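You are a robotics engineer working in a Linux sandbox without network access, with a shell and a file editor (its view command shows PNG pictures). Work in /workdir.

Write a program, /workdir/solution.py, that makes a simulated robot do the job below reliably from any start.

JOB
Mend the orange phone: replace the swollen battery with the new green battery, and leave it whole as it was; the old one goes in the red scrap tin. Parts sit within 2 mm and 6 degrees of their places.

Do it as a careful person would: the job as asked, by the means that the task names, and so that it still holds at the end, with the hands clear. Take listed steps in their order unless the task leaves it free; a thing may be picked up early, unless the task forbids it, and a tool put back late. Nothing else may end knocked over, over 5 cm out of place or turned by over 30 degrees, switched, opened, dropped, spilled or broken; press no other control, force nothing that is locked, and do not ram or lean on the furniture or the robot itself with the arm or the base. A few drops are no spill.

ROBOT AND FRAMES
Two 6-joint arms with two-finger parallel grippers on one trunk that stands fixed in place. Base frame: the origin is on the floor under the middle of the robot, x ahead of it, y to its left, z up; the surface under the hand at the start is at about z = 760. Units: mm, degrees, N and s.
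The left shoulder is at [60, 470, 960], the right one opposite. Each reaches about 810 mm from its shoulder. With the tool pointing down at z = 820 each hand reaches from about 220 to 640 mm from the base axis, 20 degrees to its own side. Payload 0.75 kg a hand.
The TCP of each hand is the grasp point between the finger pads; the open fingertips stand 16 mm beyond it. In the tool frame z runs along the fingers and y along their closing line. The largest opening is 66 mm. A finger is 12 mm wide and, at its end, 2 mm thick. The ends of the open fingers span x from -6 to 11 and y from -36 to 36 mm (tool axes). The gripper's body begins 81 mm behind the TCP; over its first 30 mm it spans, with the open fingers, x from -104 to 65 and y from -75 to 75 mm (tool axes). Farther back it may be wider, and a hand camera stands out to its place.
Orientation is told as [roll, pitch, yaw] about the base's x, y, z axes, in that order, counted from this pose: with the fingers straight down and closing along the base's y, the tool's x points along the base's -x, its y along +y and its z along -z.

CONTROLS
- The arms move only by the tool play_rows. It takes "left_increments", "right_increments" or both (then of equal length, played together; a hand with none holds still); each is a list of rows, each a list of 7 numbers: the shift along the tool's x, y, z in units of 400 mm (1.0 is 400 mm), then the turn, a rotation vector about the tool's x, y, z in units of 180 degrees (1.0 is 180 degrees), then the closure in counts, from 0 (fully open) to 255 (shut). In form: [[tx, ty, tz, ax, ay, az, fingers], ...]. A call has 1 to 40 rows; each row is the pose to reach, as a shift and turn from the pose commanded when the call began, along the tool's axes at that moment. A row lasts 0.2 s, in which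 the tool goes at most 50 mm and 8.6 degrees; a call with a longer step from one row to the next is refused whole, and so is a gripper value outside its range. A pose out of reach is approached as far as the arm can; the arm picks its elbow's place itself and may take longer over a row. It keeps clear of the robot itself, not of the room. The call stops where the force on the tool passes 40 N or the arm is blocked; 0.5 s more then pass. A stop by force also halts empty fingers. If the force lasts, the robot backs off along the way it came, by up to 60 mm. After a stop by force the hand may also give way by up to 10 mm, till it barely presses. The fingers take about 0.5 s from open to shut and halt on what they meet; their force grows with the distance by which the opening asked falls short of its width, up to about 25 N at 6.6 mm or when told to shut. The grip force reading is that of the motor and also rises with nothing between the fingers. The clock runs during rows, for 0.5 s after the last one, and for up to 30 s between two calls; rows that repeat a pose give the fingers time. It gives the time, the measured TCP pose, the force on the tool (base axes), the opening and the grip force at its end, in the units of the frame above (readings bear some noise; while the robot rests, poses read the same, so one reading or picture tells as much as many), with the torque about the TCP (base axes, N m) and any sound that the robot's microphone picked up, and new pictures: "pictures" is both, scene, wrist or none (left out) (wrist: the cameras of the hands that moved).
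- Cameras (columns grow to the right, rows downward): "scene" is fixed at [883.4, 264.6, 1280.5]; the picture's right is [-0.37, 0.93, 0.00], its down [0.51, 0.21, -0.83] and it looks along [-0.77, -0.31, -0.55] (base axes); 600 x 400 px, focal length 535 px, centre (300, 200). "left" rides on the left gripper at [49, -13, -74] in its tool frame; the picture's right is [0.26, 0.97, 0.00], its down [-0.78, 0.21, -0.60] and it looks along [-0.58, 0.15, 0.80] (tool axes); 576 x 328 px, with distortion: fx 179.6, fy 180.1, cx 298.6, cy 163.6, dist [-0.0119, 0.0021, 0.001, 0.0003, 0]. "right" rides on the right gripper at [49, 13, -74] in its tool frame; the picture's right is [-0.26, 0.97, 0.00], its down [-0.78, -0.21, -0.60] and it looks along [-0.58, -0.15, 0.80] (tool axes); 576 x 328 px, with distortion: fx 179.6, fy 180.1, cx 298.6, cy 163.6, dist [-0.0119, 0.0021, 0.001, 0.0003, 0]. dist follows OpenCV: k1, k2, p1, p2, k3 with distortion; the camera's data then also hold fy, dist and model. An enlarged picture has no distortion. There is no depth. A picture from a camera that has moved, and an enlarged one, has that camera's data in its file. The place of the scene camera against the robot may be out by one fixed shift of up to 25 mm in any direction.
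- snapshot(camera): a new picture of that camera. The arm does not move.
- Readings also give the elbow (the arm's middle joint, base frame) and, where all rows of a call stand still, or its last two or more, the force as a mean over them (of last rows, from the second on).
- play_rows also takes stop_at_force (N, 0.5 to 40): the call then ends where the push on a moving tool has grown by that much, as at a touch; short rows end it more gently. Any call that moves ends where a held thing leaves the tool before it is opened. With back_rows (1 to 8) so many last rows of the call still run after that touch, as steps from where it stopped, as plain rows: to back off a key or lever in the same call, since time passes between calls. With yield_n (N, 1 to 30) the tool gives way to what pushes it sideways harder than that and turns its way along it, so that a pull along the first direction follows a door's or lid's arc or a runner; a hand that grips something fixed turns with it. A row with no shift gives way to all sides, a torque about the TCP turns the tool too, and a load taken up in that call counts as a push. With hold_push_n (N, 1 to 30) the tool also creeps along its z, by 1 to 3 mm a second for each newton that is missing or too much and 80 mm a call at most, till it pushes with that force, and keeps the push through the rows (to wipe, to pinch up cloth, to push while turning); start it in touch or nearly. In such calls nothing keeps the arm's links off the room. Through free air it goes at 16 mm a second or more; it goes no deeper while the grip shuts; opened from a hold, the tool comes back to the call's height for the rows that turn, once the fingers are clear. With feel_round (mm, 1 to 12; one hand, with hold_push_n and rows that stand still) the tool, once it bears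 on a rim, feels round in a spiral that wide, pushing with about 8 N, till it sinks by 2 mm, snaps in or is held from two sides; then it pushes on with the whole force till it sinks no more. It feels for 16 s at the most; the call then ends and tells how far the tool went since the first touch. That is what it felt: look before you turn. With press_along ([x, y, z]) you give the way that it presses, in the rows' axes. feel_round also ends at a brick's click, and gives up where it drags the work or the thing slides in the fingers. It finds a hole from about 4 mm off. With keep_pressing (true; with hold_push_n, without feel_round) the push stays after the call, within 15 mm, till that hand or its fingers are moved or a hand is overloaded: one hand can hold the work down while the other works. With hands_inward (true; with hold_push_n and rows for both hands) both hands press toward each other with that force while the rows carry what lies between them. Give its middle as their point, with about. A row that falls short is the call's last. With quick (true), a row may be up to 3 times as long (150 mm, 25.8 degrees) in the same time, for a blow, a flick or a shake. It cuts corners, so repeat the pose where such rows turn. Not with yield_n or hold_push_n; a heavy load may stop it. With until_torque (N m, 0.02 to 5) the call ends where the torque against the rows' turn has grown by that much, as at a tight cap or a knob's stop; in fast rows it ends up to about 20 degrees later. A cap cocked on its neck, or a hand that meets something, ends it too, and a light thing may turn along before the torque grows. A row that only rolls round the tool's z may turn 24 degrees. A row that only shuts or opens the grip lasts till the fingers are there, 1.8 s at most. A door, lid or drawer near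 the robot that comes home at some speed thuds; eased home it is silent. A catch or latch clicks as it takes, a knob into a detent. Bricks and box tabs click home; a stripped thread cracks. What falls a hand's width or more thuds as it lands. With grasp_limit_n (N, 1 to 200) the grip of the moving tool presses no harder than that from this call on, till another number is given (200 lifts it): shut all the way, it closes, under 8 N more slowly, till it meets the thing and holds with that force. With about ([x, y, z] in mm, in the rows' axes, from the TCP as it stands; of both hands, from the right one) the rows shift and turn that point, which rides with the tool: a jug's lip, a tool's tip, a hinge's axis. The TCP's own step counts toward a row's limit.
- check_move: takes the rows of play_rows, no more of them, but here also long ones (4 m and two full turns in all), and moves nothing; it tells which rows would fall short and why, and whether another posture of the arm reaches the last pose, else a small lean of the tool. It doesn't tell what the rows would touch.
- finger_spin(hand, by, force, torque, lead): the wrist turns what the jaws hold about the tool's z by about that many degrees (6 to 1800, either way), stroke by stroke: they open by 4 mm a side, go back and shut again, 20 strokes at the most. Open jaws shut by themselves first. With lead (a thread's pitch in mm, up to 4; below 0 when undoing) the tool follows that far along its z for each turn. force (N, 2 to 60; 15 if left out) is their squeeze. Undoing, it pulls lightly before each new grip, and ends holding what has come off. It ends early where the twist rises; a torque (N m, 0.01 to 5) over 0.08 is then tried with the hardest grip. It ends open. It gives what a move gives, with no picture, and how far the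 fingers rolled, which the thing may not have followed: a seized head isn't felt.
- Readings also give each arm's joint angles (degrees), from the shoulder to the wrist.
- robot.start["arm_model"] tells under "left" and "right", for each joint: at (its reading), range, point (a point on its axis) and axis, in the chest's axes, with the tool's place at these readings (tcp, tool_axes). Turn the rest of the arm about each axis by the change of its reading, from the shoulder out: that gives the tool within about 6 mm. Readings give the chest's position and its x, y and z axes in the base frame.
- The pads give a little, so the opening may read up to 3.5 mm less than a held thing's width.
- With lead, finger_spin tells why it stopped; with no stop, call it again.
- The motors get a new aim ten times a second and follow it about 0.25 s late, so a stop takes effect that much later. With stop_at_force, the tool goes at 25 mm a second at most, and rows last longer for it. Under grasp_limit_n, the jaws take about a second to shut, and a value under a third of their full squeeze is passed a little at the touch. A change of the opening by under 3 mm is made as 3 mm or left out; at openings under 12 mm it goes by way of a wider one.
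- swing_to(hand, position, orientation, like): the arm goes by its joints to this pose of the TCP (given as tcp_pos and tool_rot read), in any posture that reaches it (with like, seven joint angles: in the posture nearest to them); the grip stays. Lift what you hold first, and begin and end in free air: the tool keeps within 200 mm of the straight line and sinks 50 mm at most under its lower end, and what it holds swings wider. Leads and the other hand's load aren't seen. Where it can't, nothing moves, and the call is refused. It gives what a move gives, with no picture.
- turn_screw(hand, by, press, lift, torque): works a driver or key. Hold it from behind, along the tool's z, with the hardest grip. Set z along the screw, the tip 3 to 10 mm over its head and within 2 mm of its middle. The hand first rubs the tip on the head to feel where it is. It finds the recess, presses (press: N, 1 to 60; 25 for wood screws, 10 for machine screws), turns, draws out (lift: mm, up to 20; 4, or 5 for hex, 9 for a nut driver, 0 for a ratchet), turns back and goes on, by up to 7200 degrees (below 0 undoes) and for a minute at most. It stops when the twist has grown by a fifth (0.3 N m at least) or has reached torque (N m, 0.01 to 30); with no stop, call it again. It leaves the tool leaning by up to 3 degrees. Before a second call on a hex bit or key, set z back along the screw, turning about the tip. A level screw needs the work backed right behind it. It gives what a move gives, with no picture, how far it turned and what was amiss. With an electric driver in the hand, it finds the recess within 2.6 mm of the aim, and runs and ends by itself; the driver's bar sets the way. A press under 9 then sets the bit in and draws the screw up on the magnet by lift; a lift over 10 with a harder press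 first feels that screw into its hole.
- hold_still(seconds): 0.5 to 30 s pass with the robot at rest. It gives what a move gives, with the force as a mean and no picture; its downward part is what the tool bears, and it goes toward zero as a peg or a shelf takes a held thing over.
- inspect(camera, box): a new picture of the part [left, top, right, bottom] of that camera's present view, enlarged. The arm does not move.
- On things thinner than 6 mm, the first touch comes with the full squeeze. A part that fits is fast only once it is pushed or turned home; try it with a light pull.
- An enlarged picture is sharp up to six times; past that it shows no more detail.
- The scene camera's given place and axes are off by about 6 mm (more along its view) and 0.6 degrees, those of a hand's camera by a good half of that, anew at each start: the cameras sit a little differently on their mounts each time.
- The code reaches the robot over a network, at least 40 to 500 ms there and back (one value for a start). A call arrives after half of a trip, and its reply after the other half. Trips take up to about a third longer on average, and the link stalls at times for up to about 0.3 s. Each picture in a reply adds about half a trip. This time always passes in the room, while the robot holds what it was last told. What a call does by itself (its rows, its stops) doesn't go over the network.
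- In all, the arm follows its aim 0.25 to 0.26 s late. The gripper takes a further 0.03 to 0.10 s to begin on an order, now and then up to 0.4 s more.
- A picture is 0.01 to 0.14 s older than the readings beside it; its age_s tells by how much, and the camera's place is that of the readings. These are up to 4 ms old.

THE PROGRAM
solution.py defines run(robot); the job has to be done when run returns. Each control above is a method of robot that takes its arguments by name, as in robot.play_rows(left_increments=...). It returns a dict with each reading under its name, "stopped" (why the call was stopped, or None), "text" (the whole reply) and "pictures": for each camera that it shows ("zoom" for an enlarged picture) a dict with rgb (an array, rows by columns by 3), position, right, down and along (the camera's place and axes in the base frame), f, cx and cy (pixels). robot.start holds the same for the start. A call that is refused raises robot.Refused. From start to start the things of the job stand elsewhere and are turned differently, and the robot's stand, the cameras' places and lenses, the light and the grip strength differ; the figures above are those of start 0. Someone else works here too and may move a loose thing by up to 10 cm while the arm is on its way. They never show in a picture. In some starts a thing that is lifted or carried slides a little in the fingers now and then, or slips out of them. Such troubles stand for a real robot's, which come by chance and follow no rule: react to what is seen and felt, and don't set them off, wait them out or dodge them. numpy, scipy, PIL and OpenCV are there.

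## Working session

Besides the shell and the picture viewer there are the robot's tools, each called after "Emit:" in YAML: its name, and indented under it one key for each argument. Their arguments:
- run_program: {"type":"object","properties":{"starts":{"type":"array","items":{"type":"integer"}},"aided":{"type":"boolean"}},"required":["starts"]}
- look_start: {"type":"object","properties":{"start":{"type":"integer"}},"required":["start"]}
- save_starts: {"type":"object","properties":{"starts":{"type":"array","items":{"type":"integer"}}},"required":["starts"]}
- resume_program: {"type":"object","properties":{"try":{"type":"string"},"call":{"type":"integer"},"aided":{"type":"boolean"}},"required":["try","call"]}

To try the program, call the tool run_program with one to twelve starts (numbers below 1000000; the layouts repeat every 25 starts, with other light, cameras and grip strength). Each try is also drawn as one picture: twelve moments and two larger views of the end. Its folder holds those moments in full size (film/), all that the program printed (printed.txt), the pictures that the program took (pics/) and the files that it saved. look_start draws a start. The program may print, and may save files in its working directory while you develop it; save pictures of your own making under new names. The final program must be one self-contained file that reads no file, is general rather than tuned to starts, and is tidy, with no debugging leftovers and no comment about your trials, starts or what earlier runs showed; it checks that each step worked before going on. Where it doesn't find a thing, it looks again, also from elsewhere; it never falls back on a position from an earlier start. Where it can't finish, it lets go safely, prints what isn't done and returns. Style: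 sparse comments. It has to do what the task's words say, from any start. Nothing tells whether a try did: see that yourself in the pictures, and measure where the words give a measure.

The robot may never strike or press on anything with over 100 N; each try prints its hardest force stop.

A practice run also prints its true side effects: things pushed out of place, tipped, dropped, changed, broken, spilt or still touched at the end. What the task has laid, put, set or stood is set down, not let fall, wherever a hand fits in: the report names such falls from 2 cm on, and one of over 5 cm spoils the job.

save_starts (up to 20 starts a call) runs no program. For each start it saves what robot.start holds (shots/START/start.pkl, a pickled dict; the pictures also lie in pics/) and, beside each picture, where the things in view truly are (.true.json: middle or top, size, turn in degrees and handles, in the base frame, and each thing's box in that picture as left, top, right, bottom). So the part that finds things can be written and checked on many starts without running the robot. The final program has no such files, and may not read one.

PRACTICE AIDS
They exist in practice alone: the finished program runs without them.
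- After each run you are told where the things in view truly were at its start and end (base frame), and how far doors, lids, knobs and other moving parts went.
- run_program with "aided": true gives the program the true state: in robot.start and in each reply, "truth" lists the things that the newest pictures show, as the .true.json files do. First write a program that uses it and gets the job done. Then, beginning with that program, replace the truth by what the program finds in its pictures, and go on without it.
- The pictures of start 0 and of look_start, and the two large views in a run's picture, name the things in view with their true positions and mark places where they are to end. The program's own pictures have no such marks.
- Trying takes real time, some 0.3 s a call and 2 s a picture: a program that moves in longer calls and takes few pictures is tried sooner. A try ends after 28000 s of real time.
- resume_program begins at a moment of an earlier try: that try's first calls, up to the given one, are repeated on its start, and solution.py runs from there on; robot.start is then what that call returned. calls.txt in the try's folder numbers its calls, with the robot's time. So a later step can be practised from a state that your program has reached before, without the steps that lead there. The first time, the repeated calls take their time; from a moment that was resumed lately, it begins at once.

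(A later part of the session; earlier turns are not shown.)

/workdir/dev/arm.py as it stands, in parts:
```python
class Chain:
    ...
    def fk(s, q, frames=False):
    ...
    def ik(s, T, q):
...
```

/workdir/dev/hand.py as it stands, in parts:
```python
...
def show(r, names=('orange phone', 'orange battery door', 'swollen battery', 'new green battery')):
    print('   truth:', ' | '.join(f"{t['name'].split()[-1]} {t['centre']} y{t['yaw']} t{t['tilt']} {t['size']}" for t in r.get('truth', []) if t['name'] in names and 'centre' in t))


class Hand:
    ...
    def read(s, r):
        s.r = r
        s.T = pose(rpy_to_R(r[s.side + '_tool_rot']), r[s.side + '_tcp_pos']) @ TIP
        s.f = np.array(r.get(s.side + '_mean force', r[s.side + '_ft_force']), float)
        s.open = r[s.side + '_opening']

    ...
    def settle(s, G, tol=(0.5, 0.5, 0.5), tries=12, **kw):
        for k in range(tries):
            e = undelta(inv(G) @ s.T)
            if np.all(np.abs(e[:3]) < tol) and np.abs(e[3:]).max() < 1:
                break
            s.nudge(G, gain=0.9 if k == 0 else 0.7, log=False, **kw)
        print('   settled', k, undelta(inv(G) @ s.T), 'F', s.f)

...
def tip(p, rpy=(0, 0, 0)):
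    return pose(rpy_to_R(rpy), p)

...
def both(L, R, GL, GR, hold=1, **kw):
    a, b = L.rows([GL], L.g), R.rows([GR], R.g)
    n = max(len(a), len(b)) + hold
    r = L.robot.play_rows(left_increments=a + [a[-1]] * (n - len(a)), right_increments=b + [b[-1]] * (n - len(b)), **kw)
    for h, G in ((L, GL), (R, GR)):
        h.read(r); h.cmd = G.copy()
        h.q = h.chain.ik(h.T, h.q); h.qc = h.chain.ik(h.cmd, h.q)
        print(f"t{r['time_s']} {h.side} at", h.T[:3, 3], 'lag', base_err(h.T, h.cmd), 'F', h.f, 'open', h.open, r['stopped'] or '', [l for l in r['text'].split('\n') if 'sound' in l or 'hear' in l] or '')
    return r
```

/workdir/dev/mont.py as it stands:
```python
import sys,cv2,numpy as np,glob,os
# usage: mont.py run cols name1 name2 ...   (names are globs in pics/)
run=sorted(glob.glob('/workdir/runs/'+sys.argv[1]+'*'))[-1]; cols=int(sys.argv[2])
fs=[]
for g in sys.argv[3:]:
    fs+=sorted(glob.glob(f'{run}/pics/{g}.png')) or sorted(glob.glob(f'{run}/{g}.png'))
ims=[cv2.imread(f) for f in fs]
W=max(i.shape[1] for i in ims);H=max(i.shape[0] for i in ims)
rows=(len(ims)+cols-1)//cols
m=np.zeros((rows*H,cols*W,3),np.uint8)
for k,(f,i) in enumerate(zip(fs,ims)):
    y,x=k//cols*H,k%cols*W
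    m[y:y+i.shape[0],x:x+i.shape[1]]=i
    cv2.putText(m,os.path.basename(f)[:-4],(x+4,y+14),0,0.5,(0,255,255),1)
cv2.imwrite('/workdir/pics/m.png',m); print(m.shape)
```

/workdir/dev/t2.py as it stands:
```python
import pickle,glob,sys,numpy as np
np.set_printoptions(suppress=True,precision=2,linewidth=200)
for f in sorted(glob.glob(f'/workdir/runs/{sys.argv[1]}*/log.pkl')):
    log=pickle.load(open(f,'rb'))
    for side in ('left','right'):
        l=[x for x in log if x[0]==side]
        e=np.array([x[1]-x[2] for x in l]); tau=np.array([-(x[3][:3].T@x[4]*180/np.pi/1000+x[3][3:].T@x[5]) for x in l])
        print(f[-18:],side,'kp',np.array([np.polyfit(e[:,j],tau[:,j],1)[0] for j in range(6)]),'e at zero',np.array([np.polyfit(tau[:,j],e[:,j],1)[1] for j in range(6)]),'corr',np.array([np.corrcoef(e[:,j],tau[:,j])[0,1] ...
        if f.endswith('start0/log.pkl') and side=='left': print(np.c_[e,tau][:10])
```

Emit:
run_program:
  starts: [0,4]
  aided: true

```text
start 0: the program ran to its end; ended at 58 s after 26 calls; force stops 2, the hardest at 49 N; side effects: none; picture: runs/014_start0/film.png
truly, at the start (base frame, mm): orange phone middle [422.0, 54.0, 767.0], turned -109.0 degrees; new green battery middle [419.0, -75.0, 779.0], turned -59.0 degrees; orange battery door middle [408.0, 59.0, 772.0], turned -109.0 degrees; red scrap tin top [437.0, 191.0, 764.0], turned -97.0 degrees; battery rest middle [419.0, -75.0, 768.0], turned -59.0 degrees; red scrap tin middle [437.0, 191.0, 771.0], turned -97.0 degrees; star screwdriver middle [612.0, -102.0, 765.0], turned 1.0 degrees; flat screwdriver middle [612.0, -74.0, 765.0], turned 4.0 degrees; cross-head screwdriver middle [612.0, -130.0, 765.0], turned -2.0 degrees
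truly, at the end (base frame, mm): orange phone middle [422.0, 54.0, 767.0], turned -109.0 degrees; new green battery middle [419.0, -75.0, 779.0], turned -59.0 degrees; orange battery door middle [408.0, 59.0, 772.0], turned -109.0 degrees; red scrap tin top [437.0, 191.0, 764.0], turned -97.0 degrees; red scrap tin middle [437.0, 191.0, 771.0], turned -97.0 degrees; battery rest middle [419.0, -75.0, 768.0], turned -59.0 degrees; cross-head screwdriver middle [612.0, -130.0, 765.0], turned -2.0 degrees; cleaning brush middle [620.0, -195.0, 768.0], turned 0.0 degrees; star screwdriver middle [612.0, -102.0, 765.0], turned 1.0 degrees; scrap circuit board middle [613.0, 155.0, 765.0], turned -87.0 degrees; flat screwdriver middle [612.0, -74.0, 765.0], turned 4.0 degrees; plastic pry tool middle [610.0, -35.0, 762.0], turned 2.0 degrees; scrap tray middle [610.0, 210.0, 775.0], turned -87.0 degrees; scrap circuit board middle [610.0, 211.0, 765.0], turned -87.0 degrees; scrap circuit board middle [607.0, 267.0, 765.0], turned -87.0 degrees; black test lead middle [660.0, -382.0, 765.0]
g: 0.0
left_finger_force: 0.0
left_joint angles: [54.5, 41.2, 0.0, 84.1, 1.0, 57.0, 143.4]
left_elbow: [201.0, 273.1, 1146.8]
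right_tcp_pos: [273.1, -92.1, 1057.4]
right_tool_rot: [-0.8, 0.4, 0.1]
right_ft_force: [0.3, 0.5, -0.4]
right_mean force: [0.08, -0.14, 0.14]
right_torque: [0.03, -0.02, 0.04]
right_opening: 66.0
right_finger_force: 0.0
right_joint angles: [60.6, 15.6, 0.0, 69.7, 0.0, 95.6, 60.4]
right_elbow: [128.1, -350.0, 1233.0]
left joints allow a turn about the tool's z of: [320.0, -30.0]
chest position: [-0.3, 0.0, 959.9]
chest axes: [[1.0, -0.0001, 0.0001], [0.0001, 1.0, 0.0], [-0.0001, 0.0, 1.0]]
stops so far: 1, the hardest at 47 N
stopped in row 4 (left hand): the force on the tool passed its limit at 47 N (the readings are from after the stop); the commanded pose is now the measured one
t49.5 left g255 at [331.02  82.33 852.69] lag [ 1.02  2.33 -7.31  0.1   0.5   0.7 ] F [ 1.1 -2.6 -1.4] open 0.0 0.1  ['stops so far: 1, the hardest at 47 N']
t52.9 right g255 at [ 331.06 -195.98  808.02] lag [ 1.06  4.02  8.02  0.61 -0.77  0.45] F [1.  0.3 1.2] open 0.0 19.8  ['stops so far: 1, the hardest at 47 N']
t54.7 right g255 at [ 332.38 -196.26  765.34] lag [ 2.38  3.74  5.34  0.7  -0.52  0.1 ] F [-0.3 -0.9  1.6] open 0.0 19.2  ['stops so far: 1, the hardest at 47 N']
   command lost
time_s: 56.6
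left_tcp_pos: [331.0, 87.4, 869.3]
left_tool_rot: [0.4, -0.3, 90.7]
left_ft_force: [-0.3, 1.6, -0.7]
left_mean force: [2.46, -3.22, -1.74]
left_torque: [-0.07, -0.05, 0.04]
left_opening: 0.0
left_finger_force: 0.0
left_joint angles: [54.6, 29.0, 0.0, 85.5, 0.1, 65.9, 145.2]
left_elbow: [174.2, 308.9, 1194.0]
right_tcp_pos: [333.3, -209.6, 772.4]
right_tool_rot: [0.9, 32.8, -88.4]
right_ft_force: [1.0, -0.8, 4.5]
right_mean force: [-16.52, -13.19, 35.72]
right_torque: [0.04, -0.04, -0.01]
right_opening: 0.4
right_finger_force: 1.1
right_joint angles: [29.1, 24.4, 0.0, 129.0, 73.7, 29.6, 50.8]
right_elbow: [215.9, -383.0, 1208.0]
right joints allow a turn about the tool's z of: [120.0, -220.0]
chest position: [-0.2, 0.0, 959.9]
chest axes: [[1.0, 0.0001, 0.0], [-0.0001, 1.0, 0.0], [0.0, 0.0, 1.0]]
stops so far: 2, the hardest at 49 N
stopped in row 5 (right hand): the force on the tool passed its limit at 49 N (the readings are from after the stop); the commanded pose is now the measured one
t58.0 right g255 at [ 324.87 -201.65  849.45] lag [ -5.13  -1.65 -10.55  -0.7    0.61   0.05] F [ 0.2  0.5 -2.1] open 0.0 0.1  ['stops so far: 2, the hardest at 49 N']

start 4: the program ran to its end; ended at 16 s after 9 calls; force stops 2, the hardest at 62 N; side effects: none; picture: runs/014_start4/film.png
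truly, at the start (base frame, mm): orange phone middle [425.0, 42.0, 767.0], turned -72.0 degrees; new green battery middle [408.0, -69.0, 779.0], turned -75.0 degrees; orange battery door middle [410.0, 37.0, 772.0], turned -72.0 degrees; red scrap tin top [464.0, 205.0, 764.0], turned -100.0 degrees; battery rest middle [408.0, -69.0, 768.0], turned -75.0 degrees; red scrap tin middle [464.0, 205.0, 771.0], turned -100.0 degrees; flat screwdriver middle [612.0, -74.0, 765.0], turned 4.0 degrees; star screwdriver middle [612.0, -102.0, 765.0], turned 1.0 degrees; cross-head screwdriver middle [612.0, -130.0, 765.0], turned -2.0 degrees; plastic pry tool middle [610.0, -35.0, 762.0], turned 2.0 degrees; cleaning brush middle [620.0, -195.0, 768.0], turned 0.0 degrees; scrap tray middle [610.0, 210.0, 775.0], turned -87.0 degrees; scrap circuit board middle [613.0, 155.0, 765.0], turned -87.0 degrees; scrap circuit board middle [610.0, 211.0, 765.0], turned -87.0 degrees; scrap circuit board middle [607.0, 267.0, 765.0], turned -87.0 degrees; small steel dish middle [650.0, -275.0, 774.0], turned -90.0 degrees
truly, at the end (base frame, mm): orange phone middle [425.0, 42.0, 767.0], turned -72.0 degrees; new green battery middle [408.0, -69.0, 779.0], turned -75.0 degrees; orange battery door middle [410.0, 37.0, 772.0], turned -72.0 degrees; red scrap tin top [464.0, 205.0, 764.0], turned -100.0 degrees; battery rest middle [408.0, -69.0, 768.0], turned -75.0 degrees; red scrap tin middle [464.0, 205.0, 771.0], turned -100.0 degrees; cross-head screwdriver middle [612.0, -130.0, 765.0], turned -2.0 degrees; cleaning brush middle [620.0, -195.0, 768.0], turned 0.0 degrees; scrap circuit board middle [613.0, 155.0, 765.0], turned -87.0 degrees; scrap tray middle [610.0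, 210.0, 775.0], turned -87.0 degrees; scrap circuit board middle [610.0, 211.0, 765.0], turned -87.0 degrees; scrap circuit board middle [607.0, 267.0, 765.0], turned -87.0 degrees; black test lead middle [660.0, -382.0, 765.0]
9]
left_tool_rot: [-2.8, 1.6, 89.7]
left_ft_force: [-0.3, 0.8, 6.7]
left_torque: [0.03, 0.1, -0.04]
left_opening: 0.2
left_finger_force: 1.1
left_joint angles: [55.3, 36.9, 0.0, 91.2, -1.8, 49.0, 146.1]
left_elbow: [190.0, 283.1, 1163.8]
right_tcp_pos: [343.4, -81.3, 1040.2]
right_tool_rot: [-0.7, 0.6, 0.2]
right_ft_force: [-0.4, -0.6, -0.1]
right_torque: [0.05, -0.06, 0.0]
right_opening: 66.0
right_finger_force: 0.0
right_joint angles: [53.9, 26.4, 0.0, 56.4, 0.1, 98.2, 53.7]
right_elbow: [169.8, -318.9, 1202.1]
left joints allow a turn about the tool's z of: [320.0, -30.0]
chest position: [-0.2, -0.1, 959.8]
chest axes: [[1.0, 0.0, 0.0002], [0.0, 1.0, -0.0001], [-0.0002, 0.0001, 1.0]]
stops so far: 1, the hardest at 43 N
stopped in row 2 (left hand): the force on the tool passed its limit at 43 N (the readings are from after the stop); the commanded pose is now the measured one
t9.0 left g255 at [326.37  84.89 847.3 ] lag [ -3.63   4.89 -12.7    1.4    0.5    0.21] F [-0.2  0.9 -2. ] open 0.0 0.0  ['stops so far: 1, the hardest at 43 N']
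t12.4 right g255 at [ 330.11 -196.46  805.74] lag [ 0.11  3.54  5.74  0.7  -0.34  0.3 ] F [-0.5  0.1  1.4] open 0.0 25.2  ['stops so far: 1, the hardest at 43 N']
t14.0 right g255 at [ 330.63 -195.84  766.26] lag [ 0.63  4.16  6.26  0.8  -0.34  0.2 ] F [-1.4 -2.7  4.1] open 0.0 26.2  ['stops so far: 1, the hardest at 43 N']
   command lost
time_s: 15.2
left_tcp_pos: [325.9, 88.1, 863.6]
left_tool_rot: [0.5, -1.4, 90.2]
left_ft_force: [0.5, -1.8, 0.3]
left_torque: [0.06, 0.1, -0.01]
left_opening: 0.0
left_finger_force: 0.1
left_joint angles: [55.3, 29.5, 0.0, 86.0, -0.3, 66.0, 145.6]
left_elbow: [174.0, 306.0, 1192.0]
right_tcp_pos: [332.1, -207.1, 778.0]
right_tool_rot: [0.7, 31.1, -89.4]
right_ft_force: [-0.9, -0.4, -0.2]
right_torque: [-0.05, -0.02, -0.07]
right_opening: 0.0
right_finger_force: 0.0
right_joint angles: [30.5, 23.0, 0.0, 128.7, 69.1, 28.2, 57.6]
right_elbow: [208.1, -383.1, 1213.0]
right joints allow a turn about the tool's z of: [110.0, -230.0]
chest position: [-0.1, -0.3, 960.0]
chest axes: [[1.0, 0.0001, 0.0], [-0.0001, 1.0, 0.0], [0.0, 0.0, 1.0]]
stops so far: 2, the hardest at 62 N
stopped in row 3 (right hand): the force on the tool passed its limit at 62 N (the readings are from after the stop); the commanded pose is now the measured one
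t16.4 right g255 at [ 325.55 -202.42  853.07] lag [-4.45 -2.42 -6.93 -0.6   1.04  0.19] F [-0.3  0.1 -2.9] open 0.0 0.1  ['stops so far: 2, the hardest at 62 N']
```

```bash
cd /workdir; python3 dev/t2.py 014
```

```text
014_start0/log.pkl left kp [1.27 3.5  3.7  0.89 2.65 0.1 ] e at zero [-0.05  0.04  0.18 -0.15 -0.38  0.09] corr [0.97 0.79 0.97 0.92 0.88 0.72]
[[-0.45  2.22  1.16 -0.45 -1.34  0.1  -0.68 12.6   3.73 -0.26 -1.82 -0.07]
 [-0.33  1.85 -0.67 -0.03 -2.24 -0.53 -0.13  8.39 -3.45 -0.05 -5.68 -0.07]
 [ 0.32  1.75  1.11 -0.18 -0.92  0.34  0.41 10.45  3.72  0.2  -1.22  0.02]
 [ 1.41  1.02 -0.07  0.54 -0.71 -0.15  1.89  4.77 -0.75  0.77 -2.23 -0.  ]
 [-1.16  1.68 -0.32 -0.6  -1.4  -0.99 -1.18  8.   -1.91 -0.58 -4.35 -0.13]
 [ 0.96  1.44 -0.28  0.15 -2.59 -0.28  1.01  8.54 -3.14  0.33 -5.57 -0.09]
 [ 1.34  1.23  1.19  0.57 -0.73  0.03  1.74  8.81  3.25  0.61 -0.89  0.02]
 [ 0.6   0.92 -0.42 -0.15 -1.26 -0.03  0.46  4.04 -2.93  0.16 -3.57 -0.05]
 [ 0.67  0.3   1.79 -0.19 -0.04  0.5   0.75  5.07  5.67  0.28  2.13 -0.03]
 [ 1.61  0.87 -0.35  0.78 -1.19  0.23  2.54  3.66 -2.45  0.92 -2.99  0.04]]Traceback (most recent call last):
  File "/workdir/dev/t2.py", line 8, in <module>
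    print(f[-18:],side,'kp',np.array([np.polyfit(e[:,j],tau[:,j],1)[0] for j in range(6)]),'e at zero',np.array([np.polyfit(tau[:,j],e[:,j],1)[1] for j in range(6)]),'corr',np.array([np.corrcoef(e[:,j],tau[:,j])[0,1] for j in range(6)]))
                                                 ~^^^^^
IndexError: too many indices for array: array is 1-dimensional, but 2 were indexed
```

```bash
cd /workdir
cat >> dev/hand.py <<'EOF'

KP = np.array([1.3, 4.5, 3.7, 0.9, 2.6, 0.15])

def lean(h, F, M=(0, 0, 0)):
    """Joint offsets that make the tips exert this force and torque."""
    J = h.chain.fk(h.q, True)[1]
    return (J[:3].T @ np.array(F, float) * 0.18 / np.pi + J[3:].T @ np.array(M, float)) / KP
EOF
cat > dev/e1.py <<'EOF'
def run(robot):
    st = robot.start
    L = Hand(robot, 'left', st); R = Hand(robot, 'right', st)
    L.g = R.g = 255
    L.qc = L.q = L.chain.ik(L.T, L.q); R.qc = R.q = R.chain.ik(R.T, R.q)
    for k in range(9):
        r = both(L, R, L.chain.fk(L.qc + lean(L, [0, 0, 2.5])), R.chain.fk(R.qc + lean(R, [0, 0, -3.5])), hold=3, pictures='wrist'); show(r)
        if 'pop' in r['text']: break
EOF
cat dev/base.py dev/vis.py dev/hand.py dev/arm.py dev/e1.py > solution.py
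```

```text
(no output)
```

Emit:
resume_program:
  try: "012_start0"
  call: 44
  aided: true

```text
start 0: the program ran to its end; ended at 79 s after 9 calls; force stops 0; side effects: rp phone is still touched; rp cover is still touched; picture: runs/015_start0/film.png
truly, at the start (base frame, mm): orange phone middle [422.0, 54.0, 767.0], turned -109.0 degrees; new green battery middle [419.0, -75.0, 779.0], turned -59.0 degrees; orange battery door middle [408.0, 59.0, 772.0], turned -109.0 degrees; red scrap tin top [437.0, 191.0, 764.0], turned -97.0 degrees; battery rest middle [419.0, -75.0, 768.0], turned -59.0 degrees; red scrap tin middle [437.0, 191.0, 771.0], turned -97.0 degrees; star screwdriver middle [612.0, -102.0, 765.0], turned 1.0 degrees; flat screwdriver middle [612.0, -74.0, 765.0], turned 4.0 degrees; cross-head screwdriver middle [612.0, -130.0, 765.0], turned -2.0 degrees
truly, at the end (base frame, mm): orange phone middle [329.0, 10.0, 776.0], turned 180.0 degrees; new green battery middle [419.0, -75.0, 779.0], turned -59.0 degrees; orange battery door middle [329.0, 24.0, 783.0], turned 180.0 degrees; red scrap tin top [437.0, 191.0, 764.0], turned -97.0 degrees; battery rest middle [419.0, -75.0, 768.0], turned -59.0 degrees; red scrap tin middle [437.0, 191.0, 771.0], turned -97.0 degrees; flat screwdriver middle [612.0, -74.0, 765.0], turned 4.0 degrees; star screwdriver middle [612.0, -102.0, 765.0], turned 1.0 degrees; cross-head screwdriver middle [612.0, -130.0, 765.0], turned -2.0 degrees; plastic pry tool middle [610.0, -35.0, 762.0], turned 2.0 degrees; cleaning brush middle [620.0, -195.0, 768.0], turned 0.0 degrees; scrap tray middle [610.0, 210.0, 775.0], turned -87.0 degrees
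9.1 left at [328.45  42.71 772.12] lag [-5.81  4.07 -9.59  1.3   0.61  0.01] F [ 1.19 -3.49 -6.61] open 48.9  
t69.1 right at [328.15 -29.16 766.87] lag [ 8.09 10.26 20.66  2.02 -1.22 -1.28] F [ 0.99  1.27 11.63] open 47.7  
   truth: phone [328.0, 13.0, 770.0] y-180.0 t3 [48.0, 112.0, 14.0] | battery [419.0, -75.0, 779.0] y-59.0 t0 [34.0, 53.0, 5.0] | door [328.0, 28.0, 775.0] y-180.0 t3 [50.0, 82.0, 5.0]
t71.0 left at [328.66  42.81 773.22] lag [ -6.7    5.84 -11.83   1.68   0.87   0.11] F [-0.77 -0.01 -7.54] open 48.9  
t71.0 right at [328.22 -29.4  766.83] lag [10.55 13.09 25.58  2.92 -1.52 -1.37] F [ 0.08 -0.93 15.97] open 47.7  
   truth: phone [328.0, 13.0, 770.0] y-180.0 t3 [48.0, 112.0, 14.0] | battery [419.0, -75.0, 779.0] y-59.0 t0 [34.0, 53.0, 5.0] | door [328.0, 27.0, 776.0] y-180.0 t3 [50.0, 82.0, 5.0]
t72.9 left at [328.39  41.5  775.14] lag [ -8.05   6.18 -13.26   1.68   1.35   0.01] F [ 0.22 -2.77 -8.01] open 48.9  
t72.9 right at [328.16 -30.25 766.57] lag [12.89 15.35 30.24  3.3  -1.7  -1.96] F [ 1.73  3.1  17.7 ] open 47.7  
   truth: phone [328.0, 12.0, 771.0] y-180.0 t4 [48.0, 112.0, 14.0] | battery [419.0, -75.0, 779.0] y-59.0 t0 [34.0, 53.0, 5.0] | door [328.0, 27.0, 777.0] y-180.0 t4 [50.0, 82.0, 5.0]
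t74.8 left at [329.11  41.   776.34] lag [ -8.39   7.33 -15.45   2.07   1.5   -0.08] F [-1.66  1.69 -8.35] open 48.9  
t74.8 right at [328.38 -30.62 766.51] lag [15.56 18.13 35.01  4.09 -1.93 -2.41] F [ 1.04  0.04 24.58] open 47.7  
   truth: phone [328.0, 11.0, 772.0] y-180.0 t5 [48.0, 112.0, 14.0] | battery [419.0, -75.0, 779.0] y-59.0 t0 [34.0, 53.0, 5.0] | door [328.0, 26.0, 778.0] y-180.0 t5 [50.0, 82.0, 5.0]
t76.7 left at [329.13  40.57 778.05] lag [ -9.42   8.53 -17.15   2.35   1.66  -0.18] F [-2.24  1.45 -8.98] open 48.9  
t76.7 right at [328.6  -31.15 766.59] lag [18.24 20.8  39.87  4.59 -2.36 -2.64] F [ 0.51 -0.52 27.93] open 47.7  
   truth: phone [328.0, 11.0, 773.0] y-180.0 t6 [48.0, 112.0, 14.0] | battery [419.0, -75.0, 779.0] y-59.0 t0 [34.0, 53.0, 5.0] | door [328.0, 25.0, 779.0] y-180.0 t6 [50.0, 82.0, 5.0]
t78.6 left at [330.14  38.48 783.08] lag [ -9.46   8.06 -15.56   2.41   1.43  -0.48] F [-1.06 -0.21 -8.23] open 48.9  
t78.6 right at [328.86 -31.86 766.08] lag [20.99 23.32 44.09  5.17 -2.71 -3.13] F [ 2.   -0.16 30.3 ] open 47.8  
   truth: phone [329.0, 10.0, 776.0] y180.0 t10 [48.0, 112.0, 14.0] | battery [419.0, -75.0, 779.0] y-59.0 t0 [34.0, 53.0, 5.0] | door [329.0, 24.0, 783.0] y180.0 t10 [50.0, 82.0, 5.0]
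```

```bash
cd /workdir; sed -e 's/battery \[419[^|]*|//; s/\[48.0, 112.0, 14.0\]//; s/\[50.0, 82.0, 5.0\]//' runs/015*/printed.txt | head -15
```

```text
t63.4 left at [329.44  45.18 768.6 ] lag [-1.53  1.43 -3.25  0.38  0.25 -0.1 ] F [ 1.33 -3.65 -1.41] open 48.9  
t63.4 right at [328.79 -27.77 766.65] lag [ 1.77  2.68  5.18  0.51 -0.32 -0.28] F [1.23 1.36 3.19] open 47.7  
   truth: phone [329.0, 15.0, 767.0] y-180.0 t1  |  door [329.0, 30.0, 772.0] y-180.0 t1 
t65.3 left at [328.75  44.45 768.81] lag [-3.33  2.42 -6.31  0.66  0.51  0.11] F [ 1.26 -2.88 -2.67] open 48.9  
t65.3 right at [328.34 -28.01 766.3 ] lag [ 3.6   5.38  9.98  0.91 -0.56 -0.31] F [0.79 1.43 4.98] open 47.7  
   truth: phone [328.0, 14.0, 767.0] y-180.0 t0  |  door [328.0, 29.0, 772.0] y-180.0 t1 
t67.2 left at [328.48  44.07 769.7 ] lag [-4.69  3.75 -8.7   1.14  0.65  0.11] F [ 1.95 -4.06 -4.61] open 48.9  
t67.2 right at [328.23 -28.34 766.37] lag [ 5.82  8.05 15.14  1.42 -0.89 -0.5 ] F [0.9  1.58 8.98] open 47.7  
   truth: phone [328.0, 14.0, 768.0] y-180.0 t1  |  door [328.0, 29.0, 773.0] y-180.0 t1 
t69.1 left at [328.45  42.71 772.12] lag [-5.81  4.07 -9.59  1.3   0.61  0.01] F [ 1.19 -3.49 -6.61] open 48.9  
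t69.1 right at [328.15 -29.16 766.87] lag [ 8.09 10.26 20.66  2.02 -1.22 -1.28] F [ 0.99  1.27 11.63] open 47.7  
   truth: phone [328.0, 13.0, 770.0] y-180.0 t3  |  door [328.0, 28.0, 775.0] y-180.0 t3 
t71.0 left at [328.66  42.81 773.22] lag [ -6.7    5.84 -11.83   1.68   0.87   0.11] F [-0.77 -0.01 -7.54] open 48.9  
t71.0 right at [328.22 -29.4  766.83] lag [10.55 13.09 25.58  2.92 -1.52 -1.37] F [ 0.08 -0.93 15.97] open 47.7  
   truth: phone [328.0, 13.0, 770.0] y-180.0 t3  |  door [328.0, 27.0, 776.0] y-180.0 t3 
```

```bash
cd /workdir; python3 - <<'EOF'
s=open('dev/hand.py').read()
s=s.replace('''f"{t['name'].split()[-1]} {t['centre']} y{t['yaw']} t{t['tilt']} {t['size']}" for t in r.get('truth', []) if t['name'] in names and 'centre' in t))''','''f"{t['name'].split()[0][:3] + t['name'].split()[-1][:4]} {[int(x) for x in t['centre']]} y{t['yaw']:.0f} t{t['tilt']}" for t in r.get('truth', []) if t['name'] in names and 'centre' in t))''')
s=s.replace("'F', h.f, 'open'","'F', h.f, 'M', r[h.side + '_torque'], 'open'")
open('dev/hand.py','w').write(s)
EOF
cat > dev/e1.py <<'EOF'
def run(robot):
    st = robot.start
    L = Hand(robot, 'left', st); R = Hand(robot, 'right', st)
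    L.g = R.g = 255
    L.qc = L.q = L.chain.ik(L.T, L.q); R.qc = R.q = R.chain.ik(R.T, R.q)
    for k in range(6):
        r = both(L, R, L.chain.fk(L.qc + lean(L, [0, 0, 1.0], [0, 0.25, 0])), R.chain.fk(R.qc + lean(R, [0, 0, -2.5], [0, -0.25, 0])), hold=3, pictures='wrist'); show(r)
        if 'pop' in r['text']: break
EOF
cat dev/base.py dev/vis.py dev/hand.py dev/arm.py dev/e1.py > solution.py
```

```text
(no output)
```

Emit:
resume_program:
  try: "012_start0"
  call: 44
  aided: true

```text
start 0: the program ran to its end; ended at 73 s after 6 calls; force stops 0; side effects: rp phone is still touched; rp cover is still touched; picture: runs/016_start0/film.png
truly, at the start (base frame, mm): orange phone middle [422.0, 54.0, 767.0], turned -109.0 degrees; new green battery middle [419.0, -75.0, 779.0], turned -59.0 degrees; orange battery door middle [408.0, 59.0, 772.0], turned -109.0 degrees; red scrap tin top [437.0, 191.0, 764.0], turned -97.0 degrees; battery rest middle [419.0, -75.0, 768.0], turned -59.0 degrees; red scrap tin middle [437.0, 191.0, 771.0], turned -97.0 degrees; star screwdriver middle [612.0, -102.0, 765.0], turned 1.0 degrees; flat screwdriver middle [612.0, -74.0, 765.0], turned 4.0 degrees; cross-head screwdriver middle [612.0, -130.0, 765.0], turned -2.0 degrees
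truly, at the end (base frame, mm): orange phone middle [327.0, 13.0, 768.0], turned -178.0 degrees; new green battery middle [419.0, -75.0, 779.0], turned -59.0 degrees; orange battery door middle [327.0, 29.0, 773.0], turned -179.0 degrees; red scrap tin top [437.0, 191.0, 764.0], turned -97.0 degrees; battery rest middle [419.0, -75.0, 768.0], turned -59.0 degrees; red scrap tin middle [437.0, 191.0, 771.0], turned -97.0 degrees; flat screwdriver middle [612.0, -74.0, 765.0], turned 4.0 degrees; star screwdriver middle [612.0, -102.0, 765.0], turned 1.0 degrees; cross-head screwdriver middle [612.0, -130.0, 765.0], turned -2.0 degrees; plastic pry tool middle [610.0, -35.0, 762.0], turned 2.0 degrees; cleaning brush middle [620.0, -195.0, 768.0], turned 0.0 degrees; scrap tray middle [610.0, 210.0, 775.0], turned -87.0 degrees
t63.4 left at [329.57  45.27 768.6 ] lag [ 0.09  0.39 -0.86  0.14 -0.21 -0.17] F [ 1.64 -3.72 -0.81] M [-0.11, -0.18, 0.01] open 48.9  
t63.4 right at [328.93 -27.69 766.73] lag [ 0.76  1.68  3.29  0.32  0.21 -1.03] F [1.94 2.17 1.71] M [0.08, 0.32, -0.02] open 47.7  
   truth: oraphon [329, 15, 767] y-180 t1 | newbatt [419, -75, 779] y-59 t0 | oradoor [329, 30, 772] y-180 t1
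t65.3 left at [329.14  44.75 768.91] lag [ 0.03  0.45 -1.42  0.19 -0.2  -0.14] F [ 1.88 -3.21 -1.12] M [0.15, -0.39, 0.0] open 48.9  
t65.3 right at [328.63 -27.83 766.59] lag [ 1.59  3.38  6.37  0.64  0.49 -1.91] F [1.73 2.16 3.15] M [0.21, 0.52, 0.0] open 47.7  
   truth: oraphon [328, 14, 767] y-180 t1 | newbatt [419, -75, 779] y-59 t0 | oradoor [328, 29, 772] y-180 t1
t67.2 left at [328.68  44.32 769.01] lag [-0.06  0.61 -2.18  0.24 -0.3   0.29] F [ 1.99 -3.98 -1.72] M [0.05, -0.39, 0.04] open 48.9  
t67.2 right at [328.75 -28.3  766.62] lag [ 2.86  4.78  9.58  1.26  0.71 -2.34] F [1.06 1.93 2.08] M [0.05, 0.38, -0.12] open 47.7  
   truth: oraphon [328, 14, 768] y-179 t1 | newbatt [419, -75, 779] y-59 t0 | oradoor [328, 29, 772] y-179 t1
t69.1 left at [328.07  43.82 769.11] lag [-0.3   0.71 -2.96  0.39 -0.31  0.42] F [ 2.5  -4.03 -2.52] M [0.02, -0.47, 0.08] open 48.9  
t69.1 right at [328.65 -28.45 766.76] lag [ 3.9   6.5  12.9   1.48  0.8  -3.03] F [0.59 0.98 8.19] M [0.14, 0.64, -0.19] open 47.7  
   truth: oraphon [328, 13, 768] y-179 t1 | newbatt [419, -75, 779] y-59 t0 | oradoor [327, 29, 772] y-179 t1
t71.0 left at [327.85  43.82 769.31] lag [-0.15  1.3  -3.63  0.55 -0.31  0.45] F [ 1.22 -2.68 -2.1 ] M [-0.05, -0.54, 0.13] open 48.9  
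t71.0 right at [328.62 -28.44 766.77] lag [ 5.03  8.4  16.06  1.99  0.99 -3.66] F [1.25 1.63 8.35] M [0.12, 0.74, -0.1] open 47.7  
   truth: oraphon [327, 13, 768] y-179 t1 | newbatt [419, -75, 779] y-59 t0 | oradoor [327, 29, 772] y-179 t1
t72.9 left at [327.53  43.8  769.52] lag [-0.09  1.87 -4.3   0.6  -0.31  0.58] F [ 1.06 -2.04 -2.36] M [-0.05, -0.58, 0.1] open 49.0  
t72.9 right at [328.62 -28.61 766.8 ] lag [ 6.2  10.14 19.22  2.63  1.03 -4.29] F [ 1.18  2.08 11.9 ] M [0.14, 0.88, -0.17] open 47.7  
   truth: oraphon [327, 13, 768] y-178 t1 | newbatt [419, -75, 779] y-59 t0 | oradoor [327, 29, 772] y-179 t1
```

```bash
cd /workdir; ls dev runs; cat dev/base.py dev/vis.py
```

```text
dev:
arm.py
base.py
e1.py
hand.py
kin.py
load.py
mont.py
t1.py
t2.py
vis.py

runs:
002_start1
004_start0
005_start0
006_start0
007_start0
008_start0
008_start1
008_start4
009_start0
010_start0
011_start0
012_start0
013_start0
014_start0
014_start4
015_start0
016_start0
import numpy as np
import cv2
from scipy.spatial.transform import Rotation as Rot

R0 = np.diag([-1.0, 1.0, -1.0])

def rpy_to_R(rpy):
    return Rot.from_euler('xyz', rpy, degrees=True).as_matrix() @ R0

def R_to_rpy(R):
    return Rot.from_matrix(R @ R0).as_euler('xyz', degrees=True)

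class Arm:
    def __init__(s, robot, side, r):
        s.robot, s.side = robot, side
        s.upd(r)
        s.cp, s.cR = s.p.copy(), s.R.copy()
        s.g = 0
    def upd(s, r):
        s.r = r
        s.p = np.array(r[s.side + '_tcp_pos'], float)
        s.R = rpy_to_R(r[s.side + '_tool_rot'])
        s.f = np.array(r[s.side + '_ft_force'], float)
        s.open = r[s.side + '_opening']
    def rows(s, p, R, g, v=40, w=7.5, hold=0, n=None):
        d = s.cR.T @ (np.asarray(p, float) - s.cp)
        rv = Rot.from_matrix(s.cR.T @ R).as_rotvec(degrees=True)
        if n is None:
            n = max(1, int(np.ceil(max(np.linalg.norm(d) / v, np.linalg.norm(rv) / w))))
        rows = [list(d * k / n / 400) + list(rv * k / n / 180) + [g] for k in range(1, n + 1)]
        return rows + [rows[-1]] * hold
    def go(s, p=None, R=None, g=None, v=40, w=7.5, hold=0, n=None, **kw):
        p = s.cp if p is None else np.asarray(p, float)
        R = s.cR if R is None else R
        g = s.g if g is None else g
        rows = s.rows(p, R, g, v, w, hold, n)
        r = s.robot.play_rows(**{s.side + '_increments': [[float(x) for x in q] for q in rows]}, **kw)
        s.upd(r)
        s.cp, s.cR, s.g = p.copy(), R.copy(), g
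        print(s.side, 'cmd', np.round(p, 1), np.round(R_to_rpy(R), 1), g, '-> at', s.p, r[s.side + '_tool_rot'], 'F', s.f, 'open', s.open, r[s.side + '_finger_force'], r['stopped'], 't', r['time_s'])
        return r

def project(pic, P):
    d = np.asarray(P, float) - np.array(pic['position'])
    x, y, z = d @ np.array(pic['right']), d @ np.array(pic['down']), d @ np.array(pic['along'])
    return np.stack([pic['cx'] + pic['f'] * x / z, pic['cy'] + pic.get('fy', pic['f']) * y / z], -1)

def thing(r, name):
    for t in r['truth']:
        if t['name'] == name and 'centre' in t:
            return t
def pose(R=np.eye(3), p=(0, 0, 0)):
    T = np.eye(4)
    T[:3, :3], T[:3, 3] = R, p
    return T

def inv(T):
    return pose(T[:3, :3].T, -T[:3, :3].T @ T[:3, 3])

def apply(T, P):
    return np.asarray(P, float) @ T[:3, :3].T + T[:3, 3]

def turn(axis, deg):
    return Rot.from_euler(axis, deg, degrees=True).as_matrix()

def cam_pose(pic):
    U, _, V = np.linalg.svd(np.array([pic['right'], pic['down'], pic['along']], float).T)
    return pose(U @ V, pic['position'])

def pixels(pic, Pc):
    x, y = Pc[..., 0] / Pc[..., 2], Pc[..., 1] / Pc[..., 2]
    if 'dist' in pic:
        k1, k2, p1, p2, k3 = pic['dist']
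        r = x * x + y * y
        x, y = x * k + 2 * p1 * x * y + p2 * (r + 2 * x * x), y * k + p1 * (r + 2 * y * y) + 2 * p2 * x * y
    return np.stack([pic['cx'] - 0.5 + pic['f'] * x, pic['cy'] - 0.5 + pic.get('fy', pic['f']) * y], -1)

def sample(img, uv):
    uv = uv.astype(np.float32)
    return cv2.remap(img, uv[..., 0], uv[..., 1], cv2.INTER_LINEAR, borderMode=cv2.BORDER_REPLICATE)

def outline(u0, u1, half, r0, r1, step=1.5):
    """Points and outward normals round a rectangle, with corner radii r0 at u0 and r1 at u1."""
    P, N = [], []
    for u, r, s in ((u0, r0, -1), (u1, r1, 1)):
        for v in np.arange(-half + r + step / 2, half - r, step):
            P.append((u, v)); N.append((s, 0))
        for t in (-1, 1):
            for a in np.arange(step / 2, r * np.pi / 2, step) / max(r, 1e-6):
                n = np.array([s * np.cos(a), t * np.sin(a)])
                P.append(np.array([u - s * r, t * (half - r)]) + r * n); N.append(n)
    for t in (-1, 1):
        for u in np.arange(u0 + r0 + step / 2, u1 - r1, step):
            P.append((u, t * half)); N.append((0, t))
    return np.array(P, float), np.array(N, float)

def prism(P, N, z0, z1, eye):
    """Silhouette of an upright prism as seen from the eye above it."""
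    near = ((eye[:2] - P) * N).sum(1) > 0
    N = np.c_[N, np.zeros(len(N))]
    return np.c_[P, np.where(near, z0, z1)], N, np.cross(N, [0, 0, 1.0])

def fit_edges(pic, T, model, feature, radii, prior=None, dbg=None):
    img = pic['rgb'].astype(np.float32)
    F = cv2.GaussianBlur(feature(img), (0, 0), 0.8)
    H, W = F.shape
    T = T.copy()
    for rad in radii:
        P, N, tang = model(inv(T)[:3, 3])
        uv = pixels(pic, apply(T, P))
        t = pixels(pic, apply(T, P + 0.05 * tang)) - uv
        n = np.c_[t[:, 1], -t[:, 0]] / np.linalg.norm(t, axis=1)[:, None]
        n *= np.sign(((pixels(pic, apply(T, P + 0.05 * N)) - uv) * n).sum(1))[:, None]
        s = np.arange(-rad - 1, rad + 1.01, 0.5)
        prof = sample(F, uv[:, None] + s[None, :, None] * n[:, None])
        g = prof[:, :-4] - prof[:, 4:]
        k = np.clip(g.argmax(1), 1, g.shape[1] - 2)
        i = np.arange(len(k))
        a, b, c = g[i, k - 1], g[i, k], g[i, k + 1]
        off = s[k + 2] + 0.25 * (a - c) / np.minimum(a - 2 * b + c, -1e-9)
        ok = (b >= a) & (b >= c) & (uv[:, 0] > 3) & (uv[:, 0] < W - 4) & (uv[:, 1] > 3) & (uv[:, 1] < H - 4) & (b > 0.25 * np.percentile(b, 75))
        target = ((uv + off[:, None] * n) * n).sum(1)
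        for it in range(5):
            res = target - (pixels(pic, apply(T, P)) * n).sum(1)
            J = np.stack([(pixels(pic, apply(T @ delta(e * 0.01), P)) * n).sum(1) - target + res for e in np.eye(6)], 1) / 0.01
            sc = max(0.4, rad / (2 + 2 * it))
            w = ok / (1 + (res / sc) ** 2) ** 2
            A, y = J.T @ (J * w[:, None]) + 1e-3 * np.eye(6), J.T @ (w * res)
            if prior is not None:
                k2 = np.diag((2 * sc / np.asarray(prior[1], float)) ** 2)
                A, y = A + k2, y + k2 @ undelta(inv(T) @ prior[0])
            T = T @ delta(np.linalg.solve(A, y))
    if dbg is not None:
        dbg.update(uv=uv, ok=ok, res=res, n=n, P=P, target=target, w=w)
    return T, np.mean(ok & (np.abs(res) < 1)), np.sqrt(np.sum(w * res ** 2) / w.sum())

def delta(x):
    return pose(Rot.from_rotvec(x[3:], degrees=True).as_matrix(), x[:3])

def orangeness(img):
    return (img[..., 0] - img[..., 1]) / (img.sum(2) + 60)

def phone_model(eye, r=9.0):
    P, N = outline(-56, 56, 24, r, r)
    keep = ~((P[:, 0] > -42) & (P[:, 0] < -14))
    return prism(P[keep], N[keep], 9, 14, eye)

def rectify(pic, T, z, u=(-70, 70), v=(-40, 40), s=8):
    U, V = np.meshgrid(np.arange(u[0], u[1], 1 / s), -np.arange(-v[1], -v[0], 1 / s))
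    return sample(pic['rgb'], pixels(pic, apply(T, np.stack([U, V, np.full_like(U, z)], -1))))

def undelta(T):
    return np.r_[T[:3, 3], Rot.from_matrix(T[:3, :3]).as_rotvec(degrees=True)]

FG = [5.0, 1.7, -0.309, 0.079, 0.203, 0.432, 0.0]

def finger_model(opening, g=None):
    hw, th, ax, ay, bx, by, bz = FG if g is None else g
    P, N, D = [], [], []
    for s in (-1, 1):
        y = s * opening / 2
        for a, d, n, k in (((hw, y, 0), (-2 * hw, 0, 0), (0, 0, 1), 16),
                           ((-hw, y, 0), np.array([ax, s * ay, -1]) * 12, (-1, 0, 0.3), 16),
                           ((hw, y + s * th, bz), np.array([bx, s * by, -1]) * 12, (0, s, 0.65), 16)):
            P.append(np.array(a) + np.linspace(0.12, 0.88, k)[:, None] * np.array(d))
            N.append(np.tile(n, (k, 1))); D.append(np.tile(d, (k, 1)))
    return np.vstack(P), np.vstack(N).astype(float), np.vstack(D) / 12.0

def darkness(img):
    return -img.mean(2)

def best_shift(pic, T, model, F, shifts, gap):
    """The shift (object axes) that puts the strongest step of F on the model's edges."""
    P, N, D = model(inv(T)[:3, 3])
    uv = pixels(pic, apply(T, P))
    t = pixels(pic, apply(T, P + 0.05 * D)) - uv
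    n = np.c_[t[:, 1], -t[:, 0]] / np.linalg.norm(t, axis=1)[:, None]
    n *= np.sign(((pixels(pic, apply(T, P + 0.05 * N)) - uv) * n).sum(1))[:, None]
    uv = pixels(pic, apply(T, P[None] + shifts[:, None]))
    F = cv2.GaussianBlur(F, (0, 0), gap / 2)
    score = (sample(F, uv - gap * n) - sample(F, uv + gap * n)).mean(1)
    return T @ pose(p=shifts[score.argmax()]), score.max()

def lattice(*axes):
    return np.stack(np.meshgrid(*axes), -1).reshape(-1, len(axes)).astype(float)
```

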